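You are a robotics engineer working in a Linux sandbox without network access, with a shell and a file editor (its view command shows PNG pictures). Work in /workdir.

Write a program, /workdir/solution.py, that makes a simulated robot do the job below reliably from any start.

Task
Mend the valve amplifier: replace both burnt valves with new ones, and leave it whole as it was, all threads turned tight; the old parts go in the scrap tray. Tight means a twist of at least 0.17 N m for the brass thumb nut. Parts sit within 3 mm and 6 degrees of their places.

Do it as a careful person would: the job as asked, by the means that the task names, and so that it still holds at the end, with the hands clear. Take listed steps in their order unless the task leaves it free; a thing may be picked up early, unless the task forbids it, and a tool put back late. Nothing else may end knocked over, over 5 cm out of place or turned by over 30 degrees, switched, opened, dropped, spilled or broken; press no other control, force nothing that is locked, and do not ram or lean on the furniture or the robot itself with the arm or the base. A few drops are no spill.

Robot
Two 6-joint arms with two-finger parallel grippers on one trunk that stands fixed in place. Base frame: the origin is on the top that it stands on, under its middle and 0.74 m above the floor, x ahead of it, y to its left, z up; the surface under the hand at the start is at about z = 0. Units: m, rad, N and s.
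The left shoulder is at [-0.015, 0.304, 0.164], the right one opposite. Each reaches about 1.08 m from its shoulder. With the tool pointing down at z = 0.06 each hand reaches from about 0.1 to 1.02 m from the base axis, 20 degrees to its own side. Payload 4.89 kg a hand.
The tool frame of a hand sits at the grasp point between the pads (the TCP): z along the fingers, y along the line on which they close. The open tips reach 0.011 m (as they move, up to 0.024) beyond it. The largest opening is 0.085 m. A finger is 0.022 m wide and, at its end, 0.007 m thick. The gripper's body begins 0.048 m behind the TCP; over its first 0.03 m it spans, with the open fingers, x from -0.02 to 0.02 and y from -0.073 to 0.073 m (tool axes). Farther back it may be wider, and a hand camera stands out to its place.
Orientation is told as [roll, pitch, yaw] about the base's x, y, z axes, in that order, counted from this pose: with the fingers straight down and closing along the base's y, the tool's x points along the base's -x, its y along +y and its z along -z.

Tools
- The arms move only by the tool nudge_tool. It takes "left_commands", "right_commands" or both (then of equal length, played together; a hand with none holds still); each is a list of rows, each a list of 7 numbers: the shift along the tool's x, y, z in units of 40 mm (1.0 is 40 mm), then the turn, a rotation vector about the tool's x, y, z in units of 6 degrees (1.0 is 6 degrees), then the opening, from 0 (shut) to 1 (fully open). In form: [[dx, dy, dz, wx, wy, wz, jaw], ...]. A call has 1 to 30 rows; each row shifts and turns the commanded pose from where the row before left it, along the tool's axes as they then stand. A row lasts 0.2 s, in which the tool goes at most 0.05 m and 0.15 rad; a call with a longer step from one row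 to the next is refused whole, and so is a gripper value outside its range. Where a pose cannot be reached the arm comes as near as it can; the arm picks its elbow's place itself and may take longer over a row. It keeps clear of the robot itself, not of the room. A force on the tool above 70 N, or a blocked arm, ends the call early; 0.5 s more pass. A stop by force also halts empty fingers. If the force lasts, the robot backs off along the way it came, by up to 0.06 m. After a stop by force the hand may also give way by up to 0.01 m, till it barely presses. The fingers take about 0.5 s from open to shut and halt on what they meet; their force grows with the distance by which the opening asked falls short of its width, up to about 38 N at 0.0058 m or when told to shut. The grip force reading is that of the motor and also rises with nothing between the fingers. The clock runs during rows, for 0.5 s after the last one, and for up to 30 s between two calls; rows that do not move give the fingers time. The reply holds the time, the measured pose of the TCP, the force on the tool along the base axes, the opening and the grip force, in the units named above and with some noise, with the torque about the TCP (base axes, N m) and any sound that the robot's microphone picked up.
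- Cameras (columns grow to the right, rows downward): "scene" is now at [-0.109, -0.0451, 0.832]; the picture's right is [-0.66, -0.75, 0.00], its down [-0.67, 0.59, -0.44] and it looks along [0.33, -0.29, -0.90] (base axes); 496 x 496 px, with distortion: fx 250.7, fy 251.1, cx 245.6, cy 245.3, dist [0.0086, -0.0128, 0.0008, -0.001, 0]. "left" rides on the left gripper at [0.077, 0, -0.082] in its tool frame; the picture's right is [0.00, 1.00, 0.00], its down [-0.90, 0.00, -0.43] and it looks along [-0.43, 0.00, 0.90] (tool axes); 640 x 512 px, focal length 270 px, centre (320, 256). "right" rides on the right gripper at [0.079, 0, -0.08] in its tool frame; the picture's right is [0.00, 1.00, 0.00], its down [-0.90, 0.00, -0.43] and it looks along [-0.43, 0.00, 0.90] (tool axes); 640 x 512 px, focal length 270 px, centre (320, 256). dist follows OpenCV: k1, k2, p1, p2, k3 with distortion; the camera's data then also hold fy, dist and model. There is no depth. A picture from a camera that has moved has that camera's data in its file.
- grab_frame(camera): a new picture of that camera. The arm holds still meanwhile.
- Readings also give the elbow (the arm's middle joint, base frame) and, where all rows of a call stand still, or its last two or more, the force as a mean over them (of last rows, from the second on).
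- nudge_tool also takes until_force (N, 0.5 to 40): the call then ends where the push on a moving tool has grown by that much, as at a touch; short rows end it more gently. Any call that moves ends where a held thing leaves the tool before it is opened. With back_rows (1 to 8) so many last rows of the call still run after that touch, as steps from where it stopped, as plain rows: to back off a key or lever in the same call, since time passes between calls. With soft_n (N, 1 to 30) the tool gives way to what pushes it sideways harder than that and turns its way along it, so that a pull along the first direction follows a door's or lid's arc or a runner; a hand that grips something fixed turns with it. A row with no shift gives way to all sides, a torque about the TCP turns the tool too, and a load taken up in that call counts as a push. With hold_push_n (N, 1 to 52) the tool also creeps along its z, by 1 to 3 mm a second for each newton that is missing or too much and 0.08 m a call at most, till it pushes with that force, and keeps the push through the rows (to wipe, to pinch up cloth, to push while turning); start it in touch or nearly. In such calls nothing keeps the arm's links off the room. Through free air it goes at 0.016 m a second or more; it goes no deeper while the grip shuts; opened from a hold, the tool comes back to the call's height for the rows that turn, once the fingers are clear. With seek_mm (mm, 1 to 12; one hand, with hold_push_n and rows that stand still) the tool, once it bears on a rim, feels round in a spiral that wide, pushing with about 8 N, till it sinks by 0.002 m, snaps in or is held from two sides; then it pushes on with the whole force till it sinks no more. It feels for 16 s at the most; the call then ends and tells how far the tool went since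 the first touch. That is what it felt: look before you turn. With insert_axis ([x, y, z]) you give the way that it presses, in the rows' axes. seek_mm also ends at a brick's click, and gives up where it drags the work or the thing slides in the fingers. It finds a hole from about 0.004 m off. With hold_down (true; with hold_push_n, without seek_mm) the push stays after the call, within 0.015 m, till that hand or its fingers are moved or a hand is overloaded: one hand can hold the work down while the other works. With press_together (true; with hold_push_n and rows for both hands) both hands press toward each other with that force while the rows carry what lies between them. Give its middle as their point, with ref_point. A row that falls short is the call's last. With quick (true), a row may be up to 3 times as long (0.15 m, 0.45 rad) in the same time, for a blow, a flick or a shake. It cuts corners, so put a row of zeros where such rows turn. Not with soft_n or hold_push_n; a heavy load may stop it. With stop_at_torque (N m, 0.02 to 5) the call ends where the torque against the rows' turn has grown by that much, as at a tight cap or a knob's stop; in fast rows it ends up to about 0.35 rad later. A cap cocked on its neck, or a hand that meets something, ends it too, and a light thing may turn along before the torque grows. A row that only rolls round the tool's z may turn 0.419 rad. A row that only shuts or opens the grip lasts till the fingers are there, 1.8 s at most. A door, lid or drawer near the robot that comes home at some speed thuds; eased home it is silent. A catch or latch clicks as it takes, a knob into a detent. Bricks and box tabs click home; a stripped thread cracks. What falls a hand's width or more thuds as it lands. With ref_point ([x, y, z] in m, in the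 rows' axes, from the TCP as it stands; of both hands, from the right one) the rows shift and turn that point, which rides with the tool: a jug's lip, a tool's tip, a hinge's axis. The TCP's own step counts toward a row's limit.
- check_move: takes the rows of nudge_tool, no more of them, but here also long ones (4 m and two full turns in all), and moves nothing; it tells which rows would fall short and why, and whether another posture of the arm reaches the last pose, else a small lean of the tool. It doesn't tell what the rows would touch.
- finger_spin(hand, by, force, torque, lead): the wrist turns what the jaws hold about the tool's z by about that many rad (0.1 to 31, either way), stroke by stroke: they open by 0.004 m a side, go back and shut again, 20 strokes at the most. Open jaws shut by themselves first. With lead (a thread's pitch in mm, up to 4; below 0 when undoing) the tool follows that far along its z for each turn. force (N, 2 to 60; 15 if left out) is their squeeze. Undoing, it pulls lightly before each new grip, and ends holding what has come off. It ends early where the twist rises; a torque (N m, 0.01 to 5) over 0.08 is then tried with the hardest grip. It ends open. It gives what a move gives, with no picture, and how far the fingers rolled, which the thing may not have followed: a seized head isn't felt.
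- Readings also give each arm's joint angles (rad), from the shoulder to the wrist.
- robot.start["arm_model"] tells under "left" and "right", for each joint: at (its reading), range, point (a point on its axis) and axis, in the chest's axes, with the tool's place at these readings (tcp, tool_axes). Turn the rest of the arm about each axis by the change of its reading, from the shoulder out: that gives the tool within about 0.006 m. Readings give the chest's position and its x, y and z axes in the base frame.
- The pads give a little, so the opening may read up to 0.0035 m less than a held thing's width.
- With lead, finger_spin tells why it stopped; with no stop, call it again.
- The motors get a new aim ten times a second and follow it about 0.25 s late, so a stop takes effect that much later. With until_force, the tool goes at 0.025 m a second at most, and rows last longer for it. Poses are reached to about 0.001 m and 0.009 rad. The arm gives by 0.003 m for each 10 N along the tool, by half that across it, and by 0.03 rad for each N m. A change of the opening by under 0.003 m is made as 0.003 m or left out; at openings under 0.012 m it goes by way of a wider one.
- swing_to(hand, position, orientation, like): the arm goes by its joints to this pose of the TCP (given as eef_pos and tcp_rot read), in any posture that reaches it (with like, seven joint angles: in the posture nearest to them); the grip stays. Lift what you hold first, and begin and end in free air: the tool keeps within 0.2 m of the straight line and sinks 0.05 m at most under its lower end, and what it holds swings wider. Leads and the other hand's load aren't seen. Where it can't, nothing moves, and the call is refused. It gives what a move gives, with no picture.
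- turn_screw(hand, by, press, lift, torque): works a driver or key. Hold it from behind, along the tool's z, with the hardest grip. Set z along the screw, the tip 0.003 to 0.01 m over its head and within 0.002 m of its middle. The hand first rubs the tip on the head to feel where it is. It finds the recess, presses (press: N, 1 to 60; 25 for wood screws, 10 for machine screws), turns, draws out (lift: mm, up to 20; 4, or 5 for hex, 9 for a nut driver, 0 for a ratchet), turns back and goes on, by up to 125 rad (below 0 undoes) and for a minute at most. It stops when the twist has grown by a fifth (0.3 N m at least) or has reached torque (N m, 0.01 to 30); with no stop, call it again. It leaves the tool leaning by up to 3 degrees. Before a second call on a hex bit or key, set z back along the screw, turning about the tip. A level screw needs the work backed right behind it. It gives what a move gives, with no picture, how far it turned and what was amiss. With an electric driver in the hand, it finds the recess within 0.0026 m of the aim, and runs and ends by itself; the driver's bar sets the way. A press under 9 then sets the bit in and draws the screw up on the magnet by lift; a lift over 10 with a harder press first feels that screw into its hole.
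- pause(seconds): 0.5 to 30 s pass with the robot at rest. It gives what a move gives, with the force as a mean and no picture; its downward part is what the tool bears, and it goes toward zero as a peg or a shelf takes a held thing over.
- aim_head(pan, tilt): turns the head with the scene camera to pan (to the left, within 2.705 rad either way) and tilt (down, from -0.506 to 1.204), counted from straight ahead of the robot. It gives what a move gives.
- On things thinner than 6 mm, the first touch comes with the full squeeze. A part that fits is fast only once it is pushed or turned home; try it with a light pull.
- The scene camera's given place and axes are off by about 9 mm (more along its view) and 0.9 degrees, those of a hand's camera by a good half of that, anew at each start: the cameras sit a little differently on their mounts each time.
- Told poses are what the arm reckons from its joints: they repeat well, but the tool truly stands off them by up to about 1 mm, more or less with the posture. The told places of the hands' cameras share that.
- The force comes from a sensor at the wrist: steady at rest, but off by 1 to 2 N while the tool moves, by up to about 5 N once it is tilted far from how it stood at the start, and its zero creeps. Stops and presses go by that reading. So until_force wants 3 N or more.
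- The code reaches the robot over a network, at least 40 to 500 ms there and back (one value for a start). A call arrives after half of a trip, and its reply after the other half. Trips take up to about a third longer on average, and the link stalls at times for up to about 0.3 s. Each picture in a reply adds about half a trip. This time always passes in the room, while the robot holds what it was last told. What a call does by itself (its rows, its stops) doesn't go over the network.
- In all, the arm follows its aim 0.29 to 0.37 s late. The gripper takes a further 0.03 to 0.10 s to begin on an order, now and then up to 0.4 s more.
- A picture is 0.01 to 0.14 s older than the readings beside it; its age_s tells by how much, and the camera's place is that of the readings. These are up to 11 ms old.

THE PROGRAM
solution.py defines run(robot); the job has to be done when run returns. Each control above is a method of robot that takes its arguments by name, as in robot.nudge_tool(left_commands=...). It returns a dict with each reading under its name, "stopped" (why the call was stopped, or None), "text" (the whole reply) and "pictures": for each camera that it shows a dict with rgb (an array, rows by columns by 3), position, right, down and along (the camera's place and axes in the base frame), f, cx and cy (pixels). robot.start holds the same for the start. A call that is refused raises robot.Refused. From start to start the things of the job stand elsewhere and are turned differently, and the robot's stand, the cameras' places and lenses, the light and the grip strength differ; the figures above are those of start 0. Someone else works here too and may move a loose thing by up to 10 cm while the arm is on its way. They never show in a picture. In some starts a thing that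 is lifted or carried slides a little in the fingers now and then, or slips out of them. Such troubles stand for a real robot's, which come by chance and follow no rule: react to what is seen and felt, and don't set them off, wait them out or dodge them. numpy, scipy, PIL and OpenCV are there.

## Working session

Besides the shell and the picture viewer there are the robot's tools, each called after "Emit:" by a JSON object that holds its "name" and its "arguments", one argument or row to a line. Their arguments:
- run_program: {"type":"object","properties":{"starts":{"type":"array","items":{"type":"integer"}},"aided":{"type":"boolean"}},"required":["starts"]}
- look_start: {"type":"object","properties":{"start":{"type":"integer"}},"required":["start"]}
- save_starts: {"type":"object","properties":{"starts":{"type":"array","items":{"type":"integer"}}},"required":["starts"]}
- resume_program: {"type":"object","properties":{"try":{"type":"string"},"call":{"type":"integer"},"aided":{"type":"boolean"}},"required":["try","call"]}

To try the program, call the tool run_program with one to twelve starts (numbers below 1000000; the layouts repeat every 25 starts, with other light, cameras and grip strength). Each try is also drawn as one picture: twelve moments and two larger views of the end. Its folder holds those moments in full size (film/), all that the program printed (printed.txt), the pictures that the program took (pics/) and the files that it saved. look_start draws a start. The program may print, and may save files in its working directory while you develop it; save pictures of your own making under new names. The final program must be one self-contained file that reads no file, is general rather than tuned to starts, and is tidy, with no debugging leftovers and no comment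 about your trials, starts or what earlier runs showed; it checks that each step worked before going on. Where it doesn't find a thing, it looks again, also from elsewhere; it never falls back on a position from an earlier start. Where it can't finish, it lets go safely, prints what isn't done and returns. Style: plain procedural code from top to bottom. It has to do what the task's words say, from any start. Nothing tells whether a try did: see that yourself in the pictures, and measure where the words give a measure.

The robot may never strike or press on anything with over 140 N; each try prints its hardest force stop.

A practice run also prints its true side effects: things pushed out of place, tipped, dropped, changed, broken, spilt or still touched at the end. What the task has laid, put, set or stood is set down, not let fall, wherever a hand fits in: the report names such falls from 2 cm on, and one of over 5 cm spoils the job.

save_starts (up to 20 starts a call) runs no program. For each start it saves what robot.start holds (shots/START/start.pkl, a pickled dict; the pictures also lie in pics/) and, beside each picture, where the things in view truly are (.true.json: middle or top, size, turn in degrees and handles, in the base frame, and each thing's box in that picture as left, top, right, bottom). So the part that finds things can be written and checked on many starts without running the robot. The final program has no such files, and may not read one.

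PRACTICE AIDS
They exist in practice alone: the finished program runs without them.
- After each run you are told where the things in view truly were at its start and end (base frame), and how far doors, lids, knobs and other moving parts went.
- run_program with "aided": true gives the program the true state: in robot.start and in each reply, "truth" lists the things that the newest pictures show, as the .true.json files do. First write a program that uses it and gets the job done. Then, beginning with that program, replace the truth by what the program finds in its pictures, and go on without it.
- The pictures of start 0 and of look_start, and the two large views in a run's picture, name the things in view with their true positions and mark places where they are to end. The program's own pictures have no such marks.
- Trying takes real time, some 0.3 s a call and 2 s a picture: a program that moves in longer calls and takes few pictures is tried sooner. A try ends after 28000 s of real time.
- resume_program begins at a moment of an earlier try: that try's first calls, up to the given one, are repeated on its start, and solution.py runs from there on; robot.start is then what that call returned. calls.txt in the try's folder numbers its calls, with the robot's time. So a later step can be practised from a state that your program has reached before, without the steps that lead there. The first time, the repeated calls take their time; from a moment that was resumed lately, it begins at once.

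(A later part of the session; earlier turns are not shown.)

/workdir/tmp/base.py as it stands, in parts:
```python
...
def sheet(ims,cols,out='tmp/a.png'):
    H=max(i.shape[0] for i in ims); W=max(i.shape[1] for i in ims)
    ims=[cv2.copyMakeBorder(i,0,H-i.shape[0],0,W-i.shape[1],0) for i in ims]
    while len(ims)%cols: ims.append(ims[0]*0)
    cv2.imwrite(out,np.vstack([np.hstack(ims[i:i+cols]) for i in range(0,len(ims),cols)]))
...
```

```bash
cd /workdir && cat src/g_hand.py src/dev.py
```

```text
# ---------------------------------------------------------------- handling

def has_slipped():
    return reading("finger_gap") < kind_of(holding())["width"] - 0.006


def check_hold():
    if has_slipped():
        raise Trouble(f"the {holding()} has slipped out of the fingers")


def wrist_turn(tool):
    joints = joints_for(tool)
    return np.pi if joints is None else abs(joints[5])


def lying_grip(along, lean, side, turn, offset=0.0, skew=0.0):
    """A grip across a lying valve. A skew one turns the valve as the jaws close."""
    depth = (0.0123 - 0.011 * abs(np.sin(lean)) - 0.027 * abs(side)) / np.cos(lean)
    point = inverse(VALVE["rest"]) @ frame((along - 0.041, 0, 0.0148))
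    hand = backed(frame(turn=(0, lean, 0)) @ from_above(0, 0, 0, turn), 0.0236 - depth)
    width = 0.032 if along < 0.045 else 0.0285
    return {"tool": point @ flat(0, offset, 0, skew) @ frame(turn=(side, 0, 0)) @ hand, "held": inverse(point @ hand),
            "gap": (width + 0.022 * abs(np.sin(skew))) / np.cos(skew) + 0.011,
            "handy": along > 0.05 and lean > -0.1 and not skew}


def grips_for(name):
    """The ways to take a thing, in the order of liking, each with the tool's frame in the thing's."""
    kind = kind_of(name)
    if is_lying(name):
        handy = [lying_grip(along, lean, side, turn, offset) for offset, side, along, lean, turn in
                 product((0, 0.0035, -0.0035), (0, 0.22, -0.22), (0.058, 0.052, 0.064), (0.15, 0, 0.35, 0.55), (0, np.pi))]
        return handy + [lying_grip(along, lean, side, turn, 0, skew) for skew, side, along, lean, turn in
                        product((0, 0.4, -0.4, 0.7, -0.7), (0, 0.22, -0.22), (0.042, 0.058, 0.022),
                                (0, -0.3, 0.3, -0.55, 0.55, -0.8, 0.8), (0, np.pi))]
    turns = {"nut": np.arange(6) * np.pi / 6, "valve": (-FLATS, FLATS)}.get(name.split()[0], [0])
    tools = [from_above(0, 0, kind["grip"], turn + half) for turn in turns for half in (0, np.pi)]
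    return [{"tool": tool, "held": inverse(tool), "gap": kind["width"] + 0.016}
            for tool in sorted(tools, key=lambda tool: wrist_turn(place_of(name) @ tool))]


def usable_grips(name, suits=lambda grip: True):
    """The grips that leave the hand room, then those that are tight."""
    tight = []
    for grip in filter(suits, grips_for(name)):
        room = room_at(place_of(name) @ grip["tool"], grip["gap"], (name,))
        if room > (0.003 if is_lying(name) else 0.001):
            yield grip
        elif room > -0.002:
            tight.append((room, grip))
    yield from (grip for _, grip in sorted(tight, key=lambda item: -item[0]))


def hover_at(name, suits):
    """Bring the open hand near a thing; returns the grip that it is set for."""
    for grip in islice(usable_grips(name, suits), 5):
        if travel(backed(place_of(name) @ grip["tool"], HOVER), grip["gap"]):
            return grip
    raise Trouble(f"the hand cannot get at the {name}")


def close_in(name, suits=lambda grip: True):
    """Put the open fingers round a thing, after a last look at where it is now. Returns the grip."""
    blocked = []

    def untried(grip):
        return suits(grip) and all(apart(grip["tool"], tool)[1] > 0.1 for tool in blocked)

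    for _ in range(4):
        grip, view = approach("amplifier" if name in MOUNTED else name, lambda: hover_at(name, untried))
        if "holder" in THINGS and box_distance(middle_of(name), *THINGS["holder"]) < 0.1:
            locate("holder", view)
        goal = place_of(name) @ grip["tool"]
        if room_at(goal, grip["gap"], (name,)) > -0.002:
            if reach_in(goal):
                short = apply(inverse(measured()), goal[:3, 3])[2]
                return {**grip, "held": shifted(grip["held"], (0, 0, short))}
            slide(backed(goal, HOVER))
            blocked.append(grip["tool"])
    raise Trouble(f"the fingers did not get round the {name}")


def take(name, height, suits=lambda grip: True):
    """Grip a thing and lift it by this height, unless the hand has it already."""
    if holding() == name:
        return
    grip = close_in(name, suits)
    if abs(set_jaws(0) - kind_of(name)["width"] - 0.001) > 0.0055:
        set_jaws(grip["gap"])
        slide(backed(STATE["tool"], HOVER))
        raise Trouble(f"the jaws did not close on the {name}")
    hold(name, grip["held"])
    STATE["handy"] = grip.get("handy")
    rise(0.02, 0.003)
    check_hold()
    rise(height - 0.02, 0.012)
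    check_hold()


def tool_for(place):
    """The tool frame that brings the held thing to this frame."""
    return place @ inverse(STATE["held"]["grip"])


def carry(place):
    """Take the held thing to a frame through free air; False where there is no way."""
    done = travel(tool_for(place))
    check_hold()
    return done


def height_over(place):
    return measured()[2, 3] - tool_for(place)[2, 3]


def lower(place, first=0.0):
    """Bring the held thing straight down on a frame, slowly from the height of its first touch on.

    Returns how far above that frame it has come to rest.
    """
    if height_over(place) < first + 0.008 or not rise(first + 0.006 - height_over(place), 0.005, until_force=6):
        rise(-0.005 - height_over(place), 0.001, until_force=4)
    check_hold()
    return height_over(place)


def release(place):
    """Let go of the held thing, which stays at this frame, and draw the hand back."""
    name, STATE["held"] = holding(), None
    put(name, place)
    set_jaws(kind_of(name)["width"] + 0.016)
    slide(backed(STATE["tool"], HOVER), 0.012)


def free_spots(name):
    """Frames on the bare bench where a part is out of the way of the work, best first."""
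    kind = kind_of(name)
    extent = apply(kind["rest"], np.vstack([corners(bounds) for bounds in kind["boxes"]]))
    low, high = extent.min(0), extent.max(0)
    tall = high[2] > 0.05
    room, slack = STATE["unsure"].copy(), np.full(GRID.shape[:2], 0.1)
    for other, (place, boxes) in THINGS.items():
        away = box_distance(GRID + 0.01 * UP, place, boxes)
        room = np.minimum(room, away)
        if other in SPARES or other == "tray" and tall:
            slack = np.minimum(slack, away)
    if tall:
        room = np.minimum(room, np.linalg.norm(GRID[..., :2] - FOOT, axis=2) - SHOULDER_SWEEP + 0.01)
    x, y = place_of("amplifier")[:2, 3]
    spots = np.array(list(product(np.arange(0.06, 0.46, 0.01), y + np.arange(-0.3, 0.4, 0.01), np.arange(24) * np.pi / 12)))
    outline = np.array([a + 1j * b for a in np.linspace(low[0], high[0], 9) for b in (low[1], high[1])] + [0.02j, -0.02j])
    points = spots[:, :1] + 1j * spots[:, 1:2] + np.exp(1j * spots[:, 2:]) * outline
    cells = (np.dstack([points.real, points.imag]) - GRID[0, 0, :2]) / 0.004
    room, slack = [sample(np.float32(field), cells).min(1) for field in (room, slack)]
    worth = 2 * np.minimum(room, 0.03) + slack - 0.08 * np.hypot(spots[:, 0] - x, spots[:, 1] - y)
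    return [flat(*spots[i, :2], 0, spots[i, 2]) @ kind["rest"] for i in np.argsort(-worth)[:4000:3] if room[i] > 0.006]


def set_aside(name, height):
    """Take a part off the amplifier and set it down on the bench."""
    take(name, height)
    THINGS.pop("room for the " + name, None)
    again = lying_grip(0.058, 0.15, 0, 0)["tool"] if kind_of(name) is VALVE else inverse(STATE["held"]["grip"])
    spots = (spot for spot in free_spots(name)
             if min(room_at(tool, 0.045, load=load_balls()) for tool in (tool_for(spot), spot @ again)) > 0.005)
    spot = next((spot for spot in islice(spots, 8) if carry(shifted(spot, 0.04 * UP))), None)
    if spot is None:
        raise Trouble(f"there is no room to set the {name} down")
    measure_held(look())
    if lower(spot) > 0.008:
        THINGS[f"something {len(THINGS)}"] = (spot, kind_of(name)["boxes"])
        rise(HOVER)
        raise Trouble(f"something lies where the {name} was to go")
    release(spot)


def bring_over(seat, height):
    if not carry(shifted(place_of("amplifier") @ seat, UP * height)):
        raise Trouble(f"the {holding()} cannot be brought to the amplifier")


def line_up(seat, height):
    """Bring the held thing to this height over a frame on the amplifier, and look at both."""
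    measure_held(approach("amplifier", lambda: bring_over(seat, height))[1])
    check_hold()


def seat_on(seat, clear, first, deep):
    """Lower the held thing over its studs, from the height clear on, till it is less than deep above its seat.

    first is the height at which it meets the studs. Where it catches there, the hand feels for the way.
    """
    line_up(seat, clear)
    settle(tool_for(shifted(place_of("amplifier") @ seat, UP * clear)))
    for turn in (0, 0, 0.012, -0.012, 0.024, -0.024, 0):
        rise(first + 0.007 - height_over(place_of("amplifier") @ seat), 0.005, until_force=8)
        view = look()
        check_hold()
        measure("amplifier", view, place_of("amplifier"))
        measure_held(view)
        place = place_of("amplifier") @ rolled(seat, turn)
        settle(tool_for(shifted(place, UP * (first + 0.006))))
        if lower(place, first) < deep:
            return
        felt = play([STATE["tool"]] * 2, hold_push_n=8, seek_mm=4)
        check_hold()
        if "sank" in (felt or "") and height_over(place) < deep + 0.002:
            return
        rise(0.003)
    rise(clear - first, 0.008)
    raise Trouble(f"the {holding()} does not go into its place")


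def fits_at(seat):
    """A test for grips: does the hand have room at this seat with the grip?"""
    return lambda grip: room_at(place_of("amplifier") @ seat @ grip["tool"], 0.045, list(MOUNTED)) > -0.001


def mount(name, seat):
    release(place_of("amplifier") @ seat)
    MOUNTED[name] = seat




# ---------------------------------------------------------------- DEV ONLY
import pickle, time, sys, traceback
np.set_printoptions(precision=4, suppress=True, linewidth=250)
_LOG = open('log.txt', 'w'); _N = [0, 0]
def log(*a):
    print(*a, file=_LOG, flush=True)
def brief(r, h='right'):
    ex = {k: v for k, v in r.items() if not k.startswith(('left', 'right', 'chest', 'head', 'stop')) and k not in ('text', 'pictures', 'truth', 'clock', 'arm_model') and v}
    return f"t={r['clock']:.1f} {h[0]} p={r[h+'_eef_pos']} rpy={r[h+'_tcp_rot']} F={r[h+'_contact_force']} gap={r[h+'_finger_gap']} {(r['stopped'] or '')[:200]} {ex or ''}"
def _stack():
    f = sys._getframe(2); names = []
    while f and f.f_code.co_name not in ('run', '_run', 'get_ready', 'open_amplifier', 'swap_valves', 'close_amplifier'):
        if not f.f_code.co_name.startswith(('<', '_', 'attempt', 'play')): names.append(f.f_code.co_name)
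        f = f.f_back
    return '/'.join(names[::-1])
def _state():
    return {'THINGS': dict(THINGS), 'MOUNTED': dict(MOUNTED), 'STATE': {k: v for k, v in STATE.items() if k not in ('robot', 'reply', 'dev', 'first view', 'bench views', 'clutter', 'unsure')}}
class Spy:
    def __init__(s, robot):
        s.r = robot; s.start = robot.start; s.Refused = robot.Refused
    def __getattr__(s, name):
        def call(**k):
            _N[0] += 1; where = _stack()
            try: r = getattr(s.r, name)(**k)
            except s.Refused as e:
                log(_N[0], where, name, 'REFUSED', e); raise
            odd = [l for l in r['text'].split('\n') if 'leant' in l or 'out of reach' in l or 'touch' in l and 'first touch' not in l and not l.startswith('stopped')]
            if odd and name != 'check_move': log('   ODD', odd); _print(_N[0], where, str(odd)[:170])
            if name == 'check_move':
                if 'short' in r['text']: log(_N[0], where, 'CHECK', r['text'][:200])
            elif name == 'grab_frame':
                _N[1] += 1; cam = k['camera']
                d = dict(r['pictures'][cam]); d['truth'] = r.get('truth'); d.update(_state()); d['where'] = where
                d['read'] = {a: v for a, v in STATE['reply'].items() if a not in ('pictures', 'text', 'truth')}
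                pickle.dump(d, open(f'v{_N[1]:03d}_{cam}.pkl', 'wb')); log(_N[0], where, f'PICTURE v{_N[1]:03d}'); STATE['truth'] = r.get('truth')
            else:
                rows = k.get('right_commands') or k.get('left_commands') or []
                log(_N[0], where, name[:6], len(rows), {a: v for a, v in k.items() if 'commands' not in a} or '', brief(r, 'left' if 'left_commands' in k else 'right'))
                if r.get('heard') and r['heard'] not in ('pop', 'snap'): print(f"{_N[0]} {where} heard {r['heard']}"[:150])
            pickle.dump({**_state(), 'maps': {k: STATE.get(k) for k in ('clutter', 'unsure')} if name == 'grab_frame' else None}, open(f's{_N[0]:03d}.pkl', 'wb')) if name == 'grab_frame' else None
            return r
        return call
_fit = fit
def fit(views, model, place, *a, **k):
    now, share = _fit(views, model, place, *a, **k); d = inverse(place) @ now
    log('     fit', _stack(), f'share {share:.2f} n {len(STATE["dev"][1]) if "dev" in STATE else 0} moved mm', (d[:3, 3] * 1e3).round(1), 'deg', np.degrees(turn_of(d)).round(1), 'at', now[:3, 3], round(np.degrees(yaw_of(now)), 1))
    return now, share
_matches = matches
def matches(name, *a, **k):
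    m = _matches(name, *a, **k); log('     matches', name, [(round(float(s), 2), p[:2, 3].round(3).tolist()) for s, p in m]); return m
_attempt = attempt
def attempt(step, *what):
    log('==', step.__name__, what, 'cpu', round(time.process_time())); pickle.dump({**_state(), 'maps': {k: STATE.get(k) for k in ('clutter', 'unsure')}}, open(f'a{_N[0]:03d}.pkl', 'wb'))
    return _attempt(step, *what)
_recover = recover
def recover():
    log('== RECOVER'); _recover()
_print = print
def print(*a, **k):
    _print(*a, **k)
    if 'file' not in k: _print('PRINT', *a, file=_LOG, flush=True)
_run = run
def run(robot):
    try: _run(Spy(robot))
    except Exception:
        log(traceback.format_exc()); print('EXC', traceback.format_exc().splitlines()[-1])
    log('END cpu', round(time.process_time()))
```

```bash
cd /workdir && cat src/h_job.py
```

```text
# ---------------------------------------------------------------- the steps of the job

def hover_at_transformer(way):
    """Bring the open hand over a transformer by which the amplifier can be slid this way; returns the grip."""
    place = place_of("amplifier")
    for x, lean, turn in product((0.065, -0.065), (0, 0.2, -0.2, 0.4, -0.4, -0.6), (-np.pi / 2, np.pi / 2)):
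        grip = from_above(np.copysign(1, way @ place[:3, 0]) * x, 0.089, 0.098, turn, lean)
        if (room_at(place @ grip, 0.08, ("amplifier",)) > 0.002
                and room_at(shifted(place @ grip, way), 0.08, ("amplifier", *MOUNTED)) > 0.002
                and travel(backed(place @ grip, HOVER), 0.08)):
            return grip
    raise Trouble("the hand cannot get at the amplifier to move it")


def drag_amplifier(way):
    """Take the amplifier by a transformer and slide it over the bench."""
    grip, _ = approach("amplifier", lambda: hover_at_transformer(way))
    before = place_of("amplifier")
    gripped = reach_in(before @ grip) and set_jaws(0) > 0.06
    if gripped:
        slide(shifted(STATE["tool"], way * (1 + ARM_GIVE / np.linalg.norm(way))), 0.004)
        put("amplifier", shifted(before, (measured() - before @ grip)[:3, 3] * [1, 1, 0]))
    set_jaws(0.085)
    slide(backed(STATE["tool"], HOVER), 0.012)
    if not locate("amplifier", look()):
        find("amplifier")
    STATE["dragged"] += (place_of("amplifier") - before)[:3, 3]
    if not gripped:
        raise Trouble("the jaws did not close on the transformer")


def swept_by(tool, gap):
    """The low balls (x, y, z, radius) of arm and hand at a frame, and of the shoulder on its way there."""
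    joints = np.array([joints_for(pose) for pose in (tool, backed(tool, HOVER))])
    turning = [[heading, *joints[1, 1:]] for heading in np.arange(joints[:, 0].min(), 0.8, 0.08)]
    tools, arm, radii, link = arm_balls(np.vstack([joints, *turning]))
    hand = hand_balls(gap)
    balls = [np.c_[arm[i, link >= 1], radii[link >= 1]] for i in (0, 1)] + [np.c_[apply(tools[0], hand[:, :3]), hand[:, 3]]]
    balls = np.vstack(balls + [np.c_[centres[link == 1], radii[link == 1]] for centres in arm[2:]])
    return balls[balls[:, 2] - balls[:, 3] < 0.19]


def nut_room(place):
    """The room that the fingers have for turning the nuts, with the amplifier at this frame."""
    return min(np.linalg.norm((place @ SEATS[nut])[:2, 3] - FOOT) for nut in NUTS) - SPIN_RADIUS


def make_room():
    """Slide the amplifier by the least that lets the arm, whose shoulder swings out low, get at nuts and new valves."""
    place, boxes = place_of("amplifier"), model_of("amplifier")["boxes"]
    for name in ("amplifier", *MOUNTED):
        del THINGS[name]
    needs = [[swept_by(place_of(name) @ grip["tool"], grip["gap"]) for grip in islice(usable_grips(name), 0, 12, 3)]
             if name in THINGS else [swept_by(from_above(0.26, min(place[1, 3] - 0.27, -0.55), 0.25), 0.085)] for name in SPARES]
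    rim = apply(place, rectangle(-0.12, 0.12, -0.055, 0.12, 0.02, LIGHTER, 0.012)[:, :3])
    shifts = np.array(list(product(np.arange(-0.04, 0.1, 0.008), np.arange(-0.08, 0.14, 0.008), [0])))
    wanted = np.minimum(room_distance(rim), 0.012) - 0.001
    shifts = shifts[np.all([room_distance(rim + share * shifts[:, None]) >= wanted for share in (0.5, 1)], axis=(0, 2))]
    put("amplifier", place)
    room = np.minimum(np.array([nut_room(shifted(place, shift)) for shift in shifts]) + 0.005, 0.02)
    for ways in filter(None, needs):
        ways = [balls[box_distance(balls[:, :3], place, boxes) - balls[:, 3] < 0.16] for balls in ways]
        room = np.minimum(room, np.max([np.min(box_distance(balls[:, :3] - shifts[:, None], place, boxes) - balls[:, 3],
                                               axis=1, initial=1) for balls in ways], axis=0))
    way = shifts[np.argmax(room - 0.15 * np.linalg.norm(shifts, axis=1))]
    if np.linalg.norm(way) > 0.005:
        drag_amplifier(way)


def can_take(name):
    if name not in THINGS:
        return False
    start, place = joints_for(STATE["tool"]), place_of(name)
    return any(room_at(place @ grip["tool"], grip["gap"], (name,)) > 0.001
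               and find_path(start, joints_for(backed(place @ grip["tool"], HOVER)), grip["gap"])
               for grip in islice(usable_grips(name), 2))


def find_tray_and_spares():
    """Find what the job needs besides the amplifier, and make room for the arm to get at it."""
    survey(1)
    find_spares(survey(-1))
    for _ in range(2):
        if nut_room(place_of("amplifier")) < -0.002 or not all(map(can_take, SPARES)):
            make_room()
            find_spares(survey(-1))
    for side in (1, -1):
        if not {"tray", *SPARES} <= set(THINGS):
            find_spares(survey(side))
    if not {"tray", *SPARES} <= set(THINGS):
        raise Trouble("the scrap tray or a new valve is not to be found")


def keep_room_for(name):
    """Keep a place on the bench free for a big part."""
    for spot in free_spots(name)[:1]:
        THINGS["room for the " + name] = (spot, [kind_of(name)["boxes"][0] * [1, 1, 0] + [[0, 0, 0], [0, 0, 0.012]]])


def spin(**how):
    STATE["reply"] = STATE["robot"].finger_spin(hand="right", **how)
    STATE["tool"], STATE["gap"] = measured(), NUT["width"] + 0.016
    return STATE["reply"]["stopped"] or ""


def unscrew(name):
    """Turn a nut off its stud and lift it."""
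    close_in(name)
    for _ in range(6):
        stopped = spin(by=-31.0, lead=-1.0)
        if stopped:
            break
    if "come off" not in stopped:
        set_jaws(STATE["gap"])
        rise(HOVER)
        raise Trouble(f"the {name} did not come off ({stopped})")
    STATE["gap"] = 0
    hold(name, inverse(from_above(0, 0, NUT["grip"])))
    rise(0.03, 0.006)
    check_hold()


def undo_nut(name):
    if name in MOUNTED:
        unscrew(name)
    set_aside(name, 0.04)


def tighten_nut(name):
    """Set a nut on its stud and turn it down till it is tight."""
    if name not in MOUNTED:
        take(name, 0.05)
        turns = [rolled(SEATS[name], turn) for turn in np.arange(12) * np.pi / 6]
        seat_on(min(turns, key=lambda seat: wrist_turn(tool_for(place_of("amplifier") @ seat))), 0.04, 0.012, 0.0087)
        STATE["held"], STATE["turned"], MOUNTED[name] = None, 0.0, SEATS[name]
        put(name, place_of("amplifier") @ SEATS[name])
    else:
        close_in(name)
    for _ in range(8):
        stopped = spin(by=31.0, lead=1.0, torque=0.25)
        STATE["turned"] += abs(STATE["reply"].get("fingers rolled", 0))
        if stopped:
            break
        x, y, z = place_of(name)[:3, 3] + UP * 0.001 * max(THREAD_TURNS - STATE["turned"] / (2 * np.pi), 0)
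        set_jaws(STATE["gap"])
        settle(from_above(x, y, z + NUT["grip"], yaw_of(STATE["tool"] @ DOWN)))
    set_jaws(STATE["gap"])
    rise(HOVER, 0.012)
    if "rose to the torque" not in stopped:
        raise Trouble(f"the {name} did not get tight ({stopped})")
    if STATE["turned"] < 0.7 * 2 * np.pi * THREAD_TURNS:
        unscrew(name)
        raise Trouble(f"the {name} went tight too early")


def refit(name, clear, first):
    """Put the bar or the cage back over the studs."""
    take(name, clear if name in MOUNTED else 0.05, fits_at(SEATS[name]))
    seat_on(SEATS[name], clear, first, 0.003)
    mount(name, SEATS[name])


def burnt_valves():
    """The two valves in the amplifier that have white tops."""
    names = [f"valve {i}" for i in range(len(SOCKETS))]
    for view in views_of(apply(place_of("amplifier"), (0, 0, 0.14)), 0.12):
        tops = [apply(place_of(name), circle(0, 0, 0.079, 0.006, LIGHTER, 16)[:, :3]) for name in names]
        if locate("amplifier", view) and in_sight(view, np.array(tops), []).all():
            light = [np.percentile(sample(view["rgb"], project(view, top))[:, 2], 25) for top in tops]
            order = np.argsort(light)
            if light[order[1]] > 1.6 * light[order[0]]:
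                return [names[i] for i in sorted(order[1:])]
    raise Trouble("the burnt valves cannot be told from the good one")


def scrap_places():
    """Frames in the tray for a valve, lying or nearly so, best first: to one side, and away from the other one."""
    crosswise = abs(STATE["held"]["grip"][2, 2]) < 0.95
    places = []
    for x, y, yaw in product(np.linspace(-0.024, 0.024, 5), np.linspace(-0.04, 0.04, 7), np.arange(24) * np.pi / 12):
        spot = flat(x, y, 0.004, yaw)
        spare = np.min([0.051, 0.071] - np.abs(apply(spot, corners(box(-0.041, 0.041, -0.012, 0.012, 0, 0)))[:, :2]))
        axis = apply(spot, np.linspace((-0.03, 0, 0), (0.03, 0, 0), 5))
        away = np.linalg.norm(axis[:, None] - STATE["scrap"], axis=2).min()
        for tilt in (0,) if crosswise else (0.35, 0.55, 0.75):
            pose = spot @ frame((-0.027, 0, 0), (0, -tilt, 0)) @ frame((0.027, 0, 0)) @ VALVE["rest"]
            if spare > 0.002:
                places.append((min(spare, 0.006) + min(away, 0.04) - 0.015 * tilt, pose, axis))
    return [item[1:] for item in sorted(places, key=lambda item: -item[0])]


def bring_to_tray():
    """Carry the held valve over a free place in the tray; returns that place in the tray's frame, and its axis."""
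    places = ((pose, axis) for pose, axis in scrap_places() if room_at(tool_for(place_of("tray") @ pose), 0.045) > 0.003)
    for pose, axis in islice(places, 12):
        if carry(shifted(place_of("tray") @ pose, 0.05 * UP)):
            return pose, axis
    raise Trouble("the hand cannot get at the tray")


def scrap(name):
    """Pull a burnt valve and lay it in the tray."""
    if name in MOUNTED or holding() or not is_in_tray(name):
        take(name, 0.125 if name in MOUNTED else 0.06)
        if abs(STATE["held"]["grip"][2, 2]) > 0.95:
            hold(name, inverse(from_above(0, 0, VALVE["grip"])))
        (pose, STATE["scrap"]), _ = approach("tray", bring_to_tray)
        place = place_of("tray") @ pose
        slide(tool_for(shifted(place, 0.045 * UP)))
        if lower(place, 0.004) > 0.035:
            rise(HOVER)
            raise Trouble("the valve does not go down into the tray")
        release(place)
        if not locate("tray", look()):
            find("tray")
        if not is_in_tray(name):
            STATE["fallen"] = name
            raise Trouble("the tray was not under the valve any more")
    del THINGS[name]


def hand_over(name):
    """Give the valve, held crosswise, to the left hand, which takes it by its base."""
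    across = rolled(MEETING, np.pi / 2)
    slide_left(backed(across, 0.08), 0.05)
    places = [rolled(across @ IN_LEFT_HAND, turn) for turn in (-2.2, -2.5, -1.9)]
    place = next(filter(carry, places), None)
    if place is None:
        raise Trouble("the hands cannot meet")
    measure_held(look())
    settle(tool_for(place))
    check_hold()
    slide_left(across, 0.05)
    play_left([across] * 2, 0)
    if abs(STATE["reply"]["left_finger_gap"] - 0.031) > 0.004:
        play_left([across] * 2, 0.05)
        slide_left(backed(across, 0.08), 0.05)
        raise Trouble("the left hand did not close on the valve")
    STATE["left holds"] = name
    release(measured("left") @ IN_LEFT_HAND)
    slide(backed(STATE["tool"], 0.05))


def see_pins(name):
    """Have the left hand show the valve's pins; returns the valve's frame in that hand's."""
    slide_left(rolled(MEETING, 2.9), 0)
    put(name, measured("left") @ IN_LEFT_HAND)
    for back in (0.018, 0.035):
        if travel(rolled(place_of(name), np.pi) @ frame((-0.077, 0, -back))):
            place = measure_pins(place_of(name), look())
            if place is not None:
                return inverse(measured("left")) @ rolled(place, np.pi)
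    raise Trouble("the valve's pins are not to be seen")


def take_back(name):
    """Have the left hand turn the valve upright, and take it by its top, knowing how its pins stand."""
    in_left = see_pins(name)
    slide_left(MEETING, 0)
    put(name, measured("left") @ in_left)
    grip = from_above(0, 0, VALVE["grip"], -np.copysign(FLATS, wrapped(yaw_of(place_of(name)) - yaw_of(MEETING @ IN_LEFT_HAND))))
    if not travel(backed(place_of(name) @ grip, 0.045), 0.045):
        raise Trouble("the hands cannot meet")
    measure(name, look(), place_of(name), freedom=(0.003, 0.003, 0.002, 0, 0, 0))
    if not reach_in(place_of(name) @ grip) or abs(set_jaws(0) - VALVE["width"]) > 0.004:
        set_jaws(0.045)
        rise(HOVER)
        raise Trouble("the jaws did not close on the valve's top")
    hold(name, inverse(grip))
    STATE["left holds"] = None
    play_left([MEETING] * 2, 0.05)
    slide_left(backed(MEETING, 0.08), 0.05)
    check_hold()


def push_home(seat):
    """Push the held valve into a socket, trying it a little turned and shifted, till it snaps in."""
    for turn, x in ((0, 0), (0, 0), (0.12, 0), (-0.12, 0), (0, 0.0015), (0, -0.0015), (0.26, 0), (-0.26, 0)):
        line_up(shifted(seat, (0, 0.033, 0)), 0.09)
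        place = place_of("amplifier") @ seat @ flat(x, 0, 0, turn)
        slide(tool_for(shifted(place, UP * 0.09)))
        settle(tool_for(shifted(place, UP * 0.022)))
        check_hold()
        rise(-0.03, 0.0011, until_force=26)
        check_hold()
        if "snap" in (STATE["reply"].get("heard") or ""):
            return
        rise(0.075, 0.008)
    raise Trouble("the valve does not snap into its socket")


def plug_in(name, socket):
    """Put a new valve into an empty socket."""
    if STATE["left holds"] is None and (holding() is None or abs(STATE["held"]["grip"][2, 2]) < 0.95):
        take(name, 0.06)
        if not STATE["handy"]:
            set_aside(name, 0.06)
            take(name, 0.06, lambda grip: grip["handy"])
        hand_over(name)
    if STATE["left holds"]:
        take_back(name)
    seat = min((rolled(SEATS[socket], turn) for turn in (0, np.pi)),
               key=lambda seat: wrist_turn(tool_for(place_of("amplifier") @ seat)))
    push_home(seat)
    mount(name, seat)


def stand_back():
    """Bring the right hand up over its own side of the bench, where the left arm can pass."""
    if not any(travel(from_above(x, y, 0.42)) for x, y in ((0.3, -0.3), (0.38, -0.32), (0.25, -0.24), (0.38, -0.24))):
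        raise Trouble("the right hand cannot make way")


def fold_left_arm():
    """Stand the left arm upright over its own foot, where it is out of the way."""
    joints = STATE["reply"]["left_joint angles"]
    swing_left([0.6, 0.0, 0.45, 0.45, np.pi / 2, joints[6]], 0.085)


def bring_left_arm():
    mirror = np.diag([1, -1, 1, 1])
    swing_left(joints_for(mirror @ backed(rolled(MEETING, np.pi / 2), 0.08) @ mirror), 0.05)


def note_fall(name, hand):
    x, y, _ = measured(hand)[:3, 3]
    put(name, flat(x, y, 0, yaw_of(STATE["taken from"][0] @ inverse(kind_of(name)["rest"]))) @ kind_of(name)["rest"])
    STATE["fallen"] = name


def recover():
    """After a mishap: get the hand into free air, and find what has slipped out of a hand."""
    STATE["tool"] = measured()
    if holding() and has_slipped():
        note_fall(holding(), "right")
        STATE["held"] = None
    if STATE["left holds"] and STATE["reply"]["left_finger_gap"] < 0.02:
        note_fall(STATE["left holds"], "left")
        STATE["left holds"] = None
    if STATE["tool"][2, 3] < 0.25:
        rise(0.05, 0.012)
    if STATE["fallen"]:
        find_fallen(STATE["fallen"])
        STATE["fallen"] = None


def attempt(step, *what):
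    """Do a step, and after a mishap go on with it from where things are."""
    for count in range(4):
        try:
            if count:
                recover()
            return step(*what)
        except (Trouble, STATE["robot"].Refused) as trouble:
            print(f"{step.__name__}: {trouble}")
    raise Trouble(f"{step.__name__} failed again and again")


def let_go():
    """Set down what the hands hold, on a free place or else on whatever is under it."""
    try:
        if STATE["left holds"]:
            take_back(STATE["left holds"])
        if holding() and kind_of(holding()) is VALVE:
            scrap(holding())
        elif holding():
            set_aside(holding(), 0.05)
    except (Trouble, STATE["robot"].Refused):
        if holding():
            rise(0.03 - STATE["tool"][2, 3], 0.004, until_force=5)
            release(measured() @ STATE["held"]["grip"])


def get_ready():
    attempt(fold_left_arm)
    attempt(find_amplifier)
    attempt(find_tray_and_spares)
    for name in ("cage", "bar"):
        keep_room_for(name)


def open_amplifier():
    for nut in NUTS:
        attempt(undo_nut, nut)
    attempt(set_aside, "cage", 0.13)
    attempt(set_aside, "bar", 0.05)


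def swap_valves():
    burnt = attempt(burnt_valves)
    for valve in burnt:
        attempt(scrap, valve)
    attempt(stand_back)
    attempt(bring_left_arm)
    for spare, socket in zip(SPARES, burnt):
        attempt(plug_in, spare, socket)
    attempt(stand_back)
    attempt(fold_left_arm)


def close_amplifier():
    attempt(refit, "bar", 0.06, 0.029)
    attempt(refit, "cage", 0.13, 0.0165)
    for nut in NUTS:
        attempt(tighten_nut, nut)


def slide_amplifier_back():
    for _ in range(3):
        if np.linalg.norm(STATE["dragged"]) > 0.025:
            attempt(drag_amplifier, -STATE["dragged"])
    rise(0.05)


def run(robot):
    STATE.update({"robot": robot, "reply": robot.start, "gap": 0.085, "fix": np.eye(4),
                  "held": None, "left holds": None, "fallen": None, "turned": 0.0, "dragged": np.zeros(3),
                  "clutter": np.ones(GRID.shape[:2], np.float32), "scrap": np.zeros((1, 3))})
    STATE.update({"tool": measured(), "first view": view_of(robot.start["pictures"]["right"], True)})
    THINGS.update(trunk=TRUNK, neck=NECK)
    put_leaflet(0.435)
    to_do = [get_ready, open_amplifier, swap_valves, close_amplifier, slide_amplifier_back]
    try:
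        while to_do:
            to_do[0]()
            to_do.pop(0)
        print("The amplifier is mended.")
    except Trouble as trouble:
        print(f"Stopped: {trouble}. Not done:", ", ".join(part.__name__.replace("_", " ") for part in to_do))
        let_go()
```

```bash
cd /workdir && cat tmp/mock.py tmp/t38.py tmp/lg.sh tmp/ed.py; nproc
```

```text
import warnings; warnings.simplefilter('ignore')
exec(open('/workdir/tmp/base.py').read())
M=np.diag([1.,-1,1,1])
class Bot:
    class Refused(Exception): pass
    def __init__(s,st):
        s.start=st; s.r=dict(st); STATE['reply']=st; s.T={h:measured(h) for h in('left','right')}; s.t=0; s.worst=(9,'')
    def nudge_tool(s,right_commands=None,left_commands=None,**o):
        h='right' if right_commands else 'left'; rows=right_commands or left_commands
        for r in rows:
            assert np.linalg.norm(r[:3])*.04<.0501 and np.linalg.norm(r[3:6])*np.radians(6)<.1501,r
            s.T[h]=s.T[h]@frame(np.array(r[:3])*.04,np.array(r[3:6])*np.radians(6))
        T=s.T[h]; q=joints_for(T if h=='right' else M@T@M); s.t+=.2*len(rows)+.7
        s.r=dict(s.r); s.r[h+'_eef_pos']=T[:3,3].copy(); s.r[h+'_tcp_rot']=Rotation.from_matrix((T@inverse(DOWN))[:3,:3]).as_euler('xyz')
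        if q is None: print('   unreachable',h,T[:3,3])
        else: s.r[h+'_joint angles']=np.insert(q,2,0)
        g=rows[-1][6]*.085
        if g==0:
            if h=='left': g=.031
            elif holding(): g=kind_of(holding())['width']
            else:
                n=min((n for n in THINGS if n.split()[0] in KINDS and 'width' in kind_of(n)),key=lambda n:box_distance(apply(T,(0,0,.018)),*THINGS[n]) if n!='amplifier' else box_distance(apply(T,(0,0,.012)),*THINGS[n])+.003); g=kind_of(n)['width']
        s.r[h+'_finger_gap']=g; s.r['stopped']=None; s.r['heard']='snap'; s.r['text']=''; return s.r
    def check_move(s,**o): return {'text':''}
    def finger_spin(s,by,**o):
        s.r=dict(s.r); s.r['stopped']='come off rose to the torque'; s.r['fingers rolled']=38; s.r['right_finger_gap']=.025 if by<0 else .04; return s.r
def look(): STATE['looks']+=1
def lower(p,f=0):
    slide(tool_for(p)); return 0
def locate(*a): return True
def measure(*a,**k): return True
def measure_pins(p,v): return p
def measure_held(*a): pass
def find(n): pass
def burnt_valves(): return ['valve 0','valve 2']
def get_ready():
    fold_left_arm()
    s=STATE['s']; T=TR(s); amp,STATE['fix']=L(f'/workdir/tmp/cal_{s}.pkl'); MOUNTED.update(SEATS); put('amplifier',amp); STATE['home']=amp
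    k=0
    for t in T:
        p=flat(*t['centre'][:2],0,np.radians(t.get('yaw',0)))
        if t['name']=='scrap tray': put('tray',p)
        if t['name']=='valve holder': put('holder',p)
        if t['name']=='amplifier leaflet': put_leaflet(0.4365 if t['centre'][0]<.56 else .4865)
        if t['name']=='valve' and t['centre'][2]<.03: put(SPARES[k],L('/workdir/tmp/lying.pkl')[s][k]@VALVE['rest']); k+=1
    r=STATE['reply']; vs=[V(f) for f in sorted(glob.glob(f'/workdir/sv/{s}/high*.pkl')+glob.glob(f'/workdir/sv/{s}/sur*.pkl'))]; STATE['reply']=r
    map_bench(vs)
    travel(from_above(amp[0,3]+.05,amp[1,3],.44,0))
    ok=[can_take(n) for n in SPARES]; print('  can take',ok)
    for _ in range(2):
      if nut_room(place_of('amplifier'))<-.002 or not all(map(can_take,SPARES)):
        make_room(); print('  dragged',place_of('amplifier')[:2,3]-amp[:2,3],[can_take(n) for n in SPARES])
    STATE['unsure']=cv2.distanceTransform(np.uint8((STATE['unsure']>0)|(box_distance(GRID+.003*UP,amp,AMPLIFIER['boxes'])<.03)&(box_distance(GRID+.003*UP,*THINGS['amplifier'])>.008)),cv2.DIST_L2,5)*.004
    for name in ("cage", "bar"):
        for spot in free_spots(name)[:1]:
            THINGS["room for the " + name] = (spot, [kind_of(name)["boxes"][0] * [1, 1, 0] + [[0, 0, 0], [0, 0, 0.012]]])
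def let_go(): pass
def attempt(step,*w):
    t=time.time(); r=step(*w)
    if time.time()-t>6: print('  slow',step.__name__,w,round(time.time()-t))
    if step is burnt_valves: STATE['shot']=plan()
    return r
_ci=close_in
def close_in(name,*a):
    g=_ci(name,*a)
    if name in SPARES: print('  grip',name,'handy' if g['handy'] else 'AWKWARD',round(g['gap'],3),'room',round(room_at(place_of(name)@g['tool'],g['gap'],(name,)),4))
    return g
def plan():
    im=np.dstack([np.uint8(np.where(STATE['clutter']<=0,90,np.where(STATE['unsure']<=0,190,255)))]*3)
    for n,(p,b) in THINGS.items():
        d=np.minimum(box_distance(GRID+.01*UP,p,b),box_distance(GRID+.002*UP,p,b))<=0.001
        im[d]={'amplifier':(60,60,160),'tray':(0,180,0),'cage':(0,0,0),'bar':(0,120,255),'nut':(0,220,220),'spare':(255,0,0),'holder':(100,170,220)}.get(n.split()[0],(160,120,160))
    im[np.linalg.norm(GRID[...,:2]-FOOT,axis=2)<.07]=(200,160,90)
    y=int((STATE['home'][1,3]+1.2)/.004); im=im[max(y-110,0):y+110,20:160]
    im=cv2.resize(np.ascontiguousarray(im.transpose(1,0,2)[::-1,::-1]),None,fx=1.7,fy=1.7,interpolation=0); cv2.putText(im,str(STATE['s']),(5,20),0,.7,(0,0,255),2); return im
if __name__=='__main__':
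  for s in map(int,sys.argv[1:]):
    STATE.clear(); THINGS.clear(); MOUNTED.clear(); STATE.update(s=s,looks=0); t=time.time()
    b=Bot(L(f'/workdir/shots/{s}/start.pkl')); print(s)
    try: run(b); print('  end',round(b.t),'sim s',STATE['looks'],'looks',round(time.time()-t),'cpu')
    except Trouble as e: print('  FAIL',e)
    cv2.imwrite(f'/workdir/tmp/plan_{s}.png',STATE.get('shot',plan()))
__name__='x'; exec(open('/workdir/tmp/mock.py').read())
_sa=set_aside
def set_aside(name,h):
    if name in SPARES:
        g=STATE['held']['grip']; print('grip tool in rest frame',(VALVE['rest']@inverse(g))[:3].round(2))
        again = lying_grip(0.058, 0.15, 0, 0)["tool"]; sp=free_spots(name); R=np.array([[room_at(t,0.045,load=load_balls()) for t in (tool_for(s),s@again)] for s in sp])
        print(len(sp),(R>.005).sum(0),(R.min(1)>.005).sum(),(R>-.5).sum(0),R.max(0))
        print([carry(shifted(sp[i],.04*UP)) for i in np.flatnonzero(R.min(1)>.005)[:8]])
    return _sa(name,h)
for s in map(int,sys.argv[1:]):
    STATE.clear(); THINGS.clear(); MOUNTED.clear(); STATE.update(s=s,looks=0); print(s); run(Bot(L(f'/workdir/shots/{s}/start.pkl')))
#!/bin/bash
# lg.sh run from-pattern nth [to-pattern]
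f=runs/$1/log.txt
sed -n "$2,$3p" $f | sed -e 's/stopped in row \([0-9]*\) (right hand): the force on the tool changed by as much as was asked.*/TOUCH row \1/' -e 's/nudge_ //' -e "s/{'until_force': \([0-9.]*\)}/uf\1/" -e 's/ deg / /' -e 's/moved mm //' -e 's/  */ /g' | grep -v '/look [0-9]* t=' | cut -c1-${4:-260}
def sub(f,a,b,n=1):
    f='/workdir/src/'+f+'.py'; s=open(f).read(); assert a in s,(f,a); open(f,'w').write(s.replace(a,b) if n==0 else s.replace(a,b,n))
def cut(f,a,z,b):
    """replace from the start of a up to (not including) z"""
    f='/workdir/src/'+f+'.py'; s=open(f).read(); i=s.index(a); j=s.index(z,i+1) if z else len(s); open(f,'w').write(s[:i]+b+s[j:])
2
```

```bash
cd /workdir && cat tmp/base.py; (OMP_NUM_THREADS=1 timeout 560 python3 tmp/mock.py $(seq 0 12) > tmp/m1.txt 2>&1 &) ; OMP_NUM_THREADS=1 timeout 560 python3 tmp/mock.py $(seq 13 24) > tmp/m2.txt 2>&1; sleep 15; cat tmp/m1.txt tmp/m2.txt
```

```text
import pickle,glob,os,sys,time
for f in ('a_head','b_arm','c_move','d_see','e_things','f_find','g_hand','h_job'):
    if os.path.exists(f'/workdir/src/{f}.py'): exec(open(f'/workdir/src/{f}.py').read())
np.set_printoptions(precision=4,suppress=True,linewidth=200)
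STATE['fix']=np.eye(4); STATE['held']=None
def L(f): return pickle.load(open(f,'rb'))
def V(f):
    d=L(f); STATE['reply']=d['read']; v=view_of(d,'scene' not in f and 'left' not in f); v['truth']=d['truth']; v['name']=f; v['tool']=measured(); v['read']=d['read']; return v
def TR(s):
    T=[]
    for f in glob.glob(f'/workdir/sv/{s}/*.pkl'):
        for t in L(f)['truth']:
            if 'centre' in t and not any(t['name']==o['name'] and np.linalg.norm(np.subtract(t['centre'],o['centre']))<.015 for o in T): T.append(t)
    return T
def amp_true(T):
    c=[t for t in T if t['name']=='valve cage'][0]; return flat(*c['centre'][:2],0,np.radians(c['yaw']))
def show(views,sc=1,crop=None,cols=2,out='tmp/a.png',dev=True):
    ims=[]; k=0; found,miss,trust=STATE['dev']
    for v in views:
        im=cv2.resize(np.uint8(v['rgb'][:,:,::-1]*(0.6+0.4*v['open'][...,None])),None,fx=sc,fy=sc,interpolation=cv2.INTER_CUBIC); k=0
        for w,pts,px,n,st in found:
            if w is v:
                for p,nn,m,t in zip(px,n,miss[k:],trust[k:]):
                    q=(p+nn*m+.5)*sc-.5; cv2.circle(im,tuple(int(round(a*16)) for a in q),16,(0,255,0) if abs(m)<1.3 and t>.1 else (0,0,255),-1,16,4)
            k+=len(pts)
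        if crop: im=im[int(crop[1]*sc):int(crop[3]*sc),int(crop[0]*sc):int(crop[2]*sc)]
        ims.append(im)
    if out is None: return ims
    sheet(ims,cols,out)
def sheet(ims,cols,out='tmp/a.png'):
    H=max(i.shape[0] for i in ims); W=max(i.shape[1] for i in ims)
    ims=[cv2.copyMakeBorder(i,0,H-i.shape[0],0,W-i.shape[1],0) for i in ims]
    while len(ims)%cols: ims.append(ims[0]*0)
    cv2.imwrite(out,np.vstack([np.hstack(ims[i:i+cols]) for i in range(0,len(ims),cols)]))
def W(run,n,cam='right'):
    """a view of a logged run, with the state as it was"""
    d=L(glob.glob(f'/workdir/runs/{run}/v{n:03d}_*.pkl')[0]); THINGS.clear(); THINGS.update(d['THINGS']); MOUNTED.clear(); MOUNTED.update(d['MOUNTED']); STATE.update(d['STATE'])
    return V(glob.glob(f'/workdir/runs/{run}/v{n:03d}_*.pkl')[0])
def zoom(v,point,s,out=360,gamma=1,pts=None,label=None):
    c=project(v,np.array(point,float)); k=out/(2*s); A=np.float32([[k,0,out/2-k*c[0]],[0,k,out/2-k*c[1]]])
    im=cv2.warpAffine(np.uint8(255*(v['rgb'][:,:,::-1]/255)**gamma),A,(out,out),flags=cv2.INTER_CUBIC)
    if pts is not None:
        for q in project(v,np.array(pts))@A[:,:2].T+A[:,2]: cv2.circle(im,tuple(int(round(a*16)) for a in q),14,(0,255,0),-1,16,4)
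    if label: cv2.putText(im,str(label),(4,16),0,.5,(255,255,255),1)
    return im
def near(v,word,p):
    return min([t for t in v['truth'] if word in t['name'] and 'centre' in t and 'holder' not in t['name']],key=lambda t:np.linalg.norm(np.subtract(t['centre'],p)))
13
  can take [False, False]
  dragged [0.0257 0.1198] [False, False]
  dragged [0.0257 0.1198] [False, False]
Stopped: there is no room to set the cage down. Not done: open amplifier, swap valves, close amplifier, slide amplifier back
  end 68 sim s 7 looks 42 cpu
14
  can take [True, True]
  grip spare 0 handy 0.04 room 0.0102
  grip spare 1 handy 0.04 room 0.0143
The amplifier is mended.
  end 425 sim s 36 looks 9 cpu
15
  can take [False, True]
  dragged [0.0281 0.0469] [True, True]
  grip spare 0 handy 0.04 room 0.0168
  grip spare 1 handy 0.04 room 0.0045
The amplifier is mended.
  end 443 sim s 40 looks 25 cpu
16
  can take [True, True]
  dragged [ 0.0232 -0.0116] [True, True]
  grip spare 0 handy 0.04 room 0.0031
  grip spare 1 AWKWARD 0.043 room 0.0034
  grip spare 1 handy 0.04 room 0.0051
The amplifier is mended.
  end 470 sim s 42 looks 28 cpu
17
  can take [True, True]
  grip spare 0 handy 0.04 room 0.0035
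  grip spare 1 AWKWARD 0.043 room 0.0216
Stopped: there is no room to set the spare 1 down. Not done: swap valves, close amplifier, slide amplifier back
  end 231 sim s 20 looks 15 cpu
18
  can take [True, True]
  grip spare 0 handy 0.04 room 0.0042
  grip spare 1 handy 0.04 room 0.0045
The amplifier is mended.
  end 386 sim s 36 looks 11 cpu
19
  can take [False, False]
  dragged [0.0377 0.0377] [True, True]
  grip spare 0 handy 0.04 room 0.0037
  grip spare 1 handy 0.04 room 0.0035
The amplifier is mended.
  end 444 sim s 40 looks 25 cpu
20
  can take [True, False]
  dragged [0.0474 0.019 ] [True, True]
  grip spare 0 handy 0.04 room 0.0063
  grip spare 1 AWKWARD 0.043 room 0.0118
Stopped: there is no room to set the spare 1 down. Not done: swap valves, close amplifier, slide amplifier back
  end 247 sim s 22 looks 20 cpu
21
  can take [True, False]
  dragged [0.0462 0.037 ] [True, True]
  grip spare 0 handy 0.04 room 0.0031
  grip spare 1 handy 0.04 room 0.0038
The amplifier is mended.
  end 434 sim s 40 looks 28 cpu
22
  can take [True, True]
  grip spare 0 handy 0.04 room 0.0262
  grip spare 1 AWKWARD 0.051 room 0.0073
  grip spare 1 handy 0.04 room 0.0074
  slow plug_in ('spare 1', 'valve 2') 8
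The amplifier is mended.
  end 414 sim s 38 looks 17 cpu
23
  can take [True, True]
  grip spare 0 handy 0.04 room 0.0102
  grip spare 1 handy 0.04 room 0.0076
The amplifier is mended.
  end 421 sim s 36 looks 10 cpu
24
  can take [False, False]
  dragged [0.0798 0.0177] [True, True]
  grip spare 0 handy 0.04 room 0.0073
  grip spare 1 AWKWARD 0.04 room 0.0068
  grip spare 1 handy 0.04 room 0.0187
The amplifier is mended.
  end 485 sim s 42 looks 22 cpu
```

```bash
cd /workdir && sleep 20; cat tmp/m1.txt; pgrep -af mock.py; python3 -c "
exec(open('tmp/base.py').read())
sheet([cv2.imread(f'tmp/plan_{s}.png') for s in (7,11,13,17,20,1)],2)"
```

```text
0
  can take [False, False]
  dragged [0.0442 0.0708] [True, False]
  dragged [0.0442 0.0708] [True, False]
  grip spare 0 AWKWARD 0.04 room 0.0054
  grip spare 0 handy 0.04 room 0.0184
  grip spare 1 handy 0.04 room 0.0307
The amplifier is mended.
  end 462 sim s 42 looks 34 cpu
1
  can take [True, True]
  grip spare 0 AWKWARD 0.071 room 0.0038
  grip spare 0 handy 0.04 room 0.0176
  grip spare 1 handy 0.04 room 0.0044
The amplifier is mended.
  end 428 sim s 38 looks 22 cpu
2
  can take [True, True]
  grip spare 0 AWKWARD 0.043 room 0.0047
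  grip spare 0 handy 0.04 room 0.0128
  grip spare 1 handy 0.04 room 0.0105
The amplifier is mended.
  end 448 sim s 38 looks 18 cpu
3
  can take [True, False]
  dragged [0.088 0.   ] [True, True]
  grip spare 0 handy 0.04 room 0.0231
  grip spare 1 handy 0.04 room 0.007
The amplifier is mended.
  end 449 sim s 40 looks 13 cpu
4
  can take [True, True]
  grip spare 0 handy 0.04 room 0.0048
  grip spare 1 handy 0.04 room 0.0133
The amplifier is mended.
  end 408 sim s 36 looks 7 cpu
5
  can take [True, True]
  slow set_aside ('cage', 0.13) 9
  slow set_aside ('bar', 0.05) 8
  grip spare 0 handy 0.04 room 0.0101
  grip spare 1 handy 0.04 room 0.016
The amplifier is mended.
  end 413 sim s 36 looks 24 cpu
6
  can take [True, True]
  grip spare 0 handy 0.04 room 0.0257
  grip spare 1 AWKWARD 0.055 room 0.0071
  grip spare 1 handy 0.04 room 0.018
The amplifier is mended.
  end 401 sim s 38 looks 15 cpu
7
  can take [True, False]
  dragged [0.0377 0.0377] [True, True]
  grip spare 0 handy 0.04 room 0.0379
  grip spare 1 AWKWARD 0.043 room 0.0095
  grip spare 1 handy 0.04 room 0.0102
  slow plug_in ('spare 1', 'valve 2') 8
The amplifier is mended.
  end 475 sim s 42 looks 20 cpu
8
  can take [False, True]
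  dragged [-0.0086  0.12  ] [True, True]
  grip spare 0 handy 0.04 room 0.0037
  grip spare 1 handy 0.04 room 0.0072
The amplifier is mended.
  end 420 sim s 40 looks 15 cpu
9
  can take [True, True]
  dragged [0.035  0.0874] [True, True]
  grip spare 0 handy 0.04 room 0.0054
  grip spare 1 handy 0.04 room 0.0078
The amplifier is mended.
  end 424 sim s 40 looks 12 cpu
10
  can take [True, True]
  grip spare 0 AWKWARD 0.071 room 0.0038
  grip spare 0 handy 0.04 room 0.0139
  slow plug_in ('spare 0', 'valve 0') 10
  grip spare 1 handy 0.04 room 0.0031
The amplifier is mended.
  end 415 sim s 38 looks 29 cpu
11
  can take [False, False]
  dragged [0.0307 0.0204] [True, False]
  dragged [0.0307 0.0204] [True, False]
  grip spare 0 handy 0.04 room 0.0039
  slow plug_in ('spare 0', 'valve 0') 10
Stopped: the hand cannot get at the spare 1. Not done: swap valves, close amplifier, slide amplifier back
  end 233 sim s 21 looks 49 cpu
12
  can take [True, True]
  grip spare 0 handy 0.04 room 0.0062
  grip spare 1 AWKWARD 0.043 room 0.0187
  grip spare 1 handy 0.04 room 0.0115
The amplifier is mended.
  end 435 sim s 38 looks 9 cpu
```

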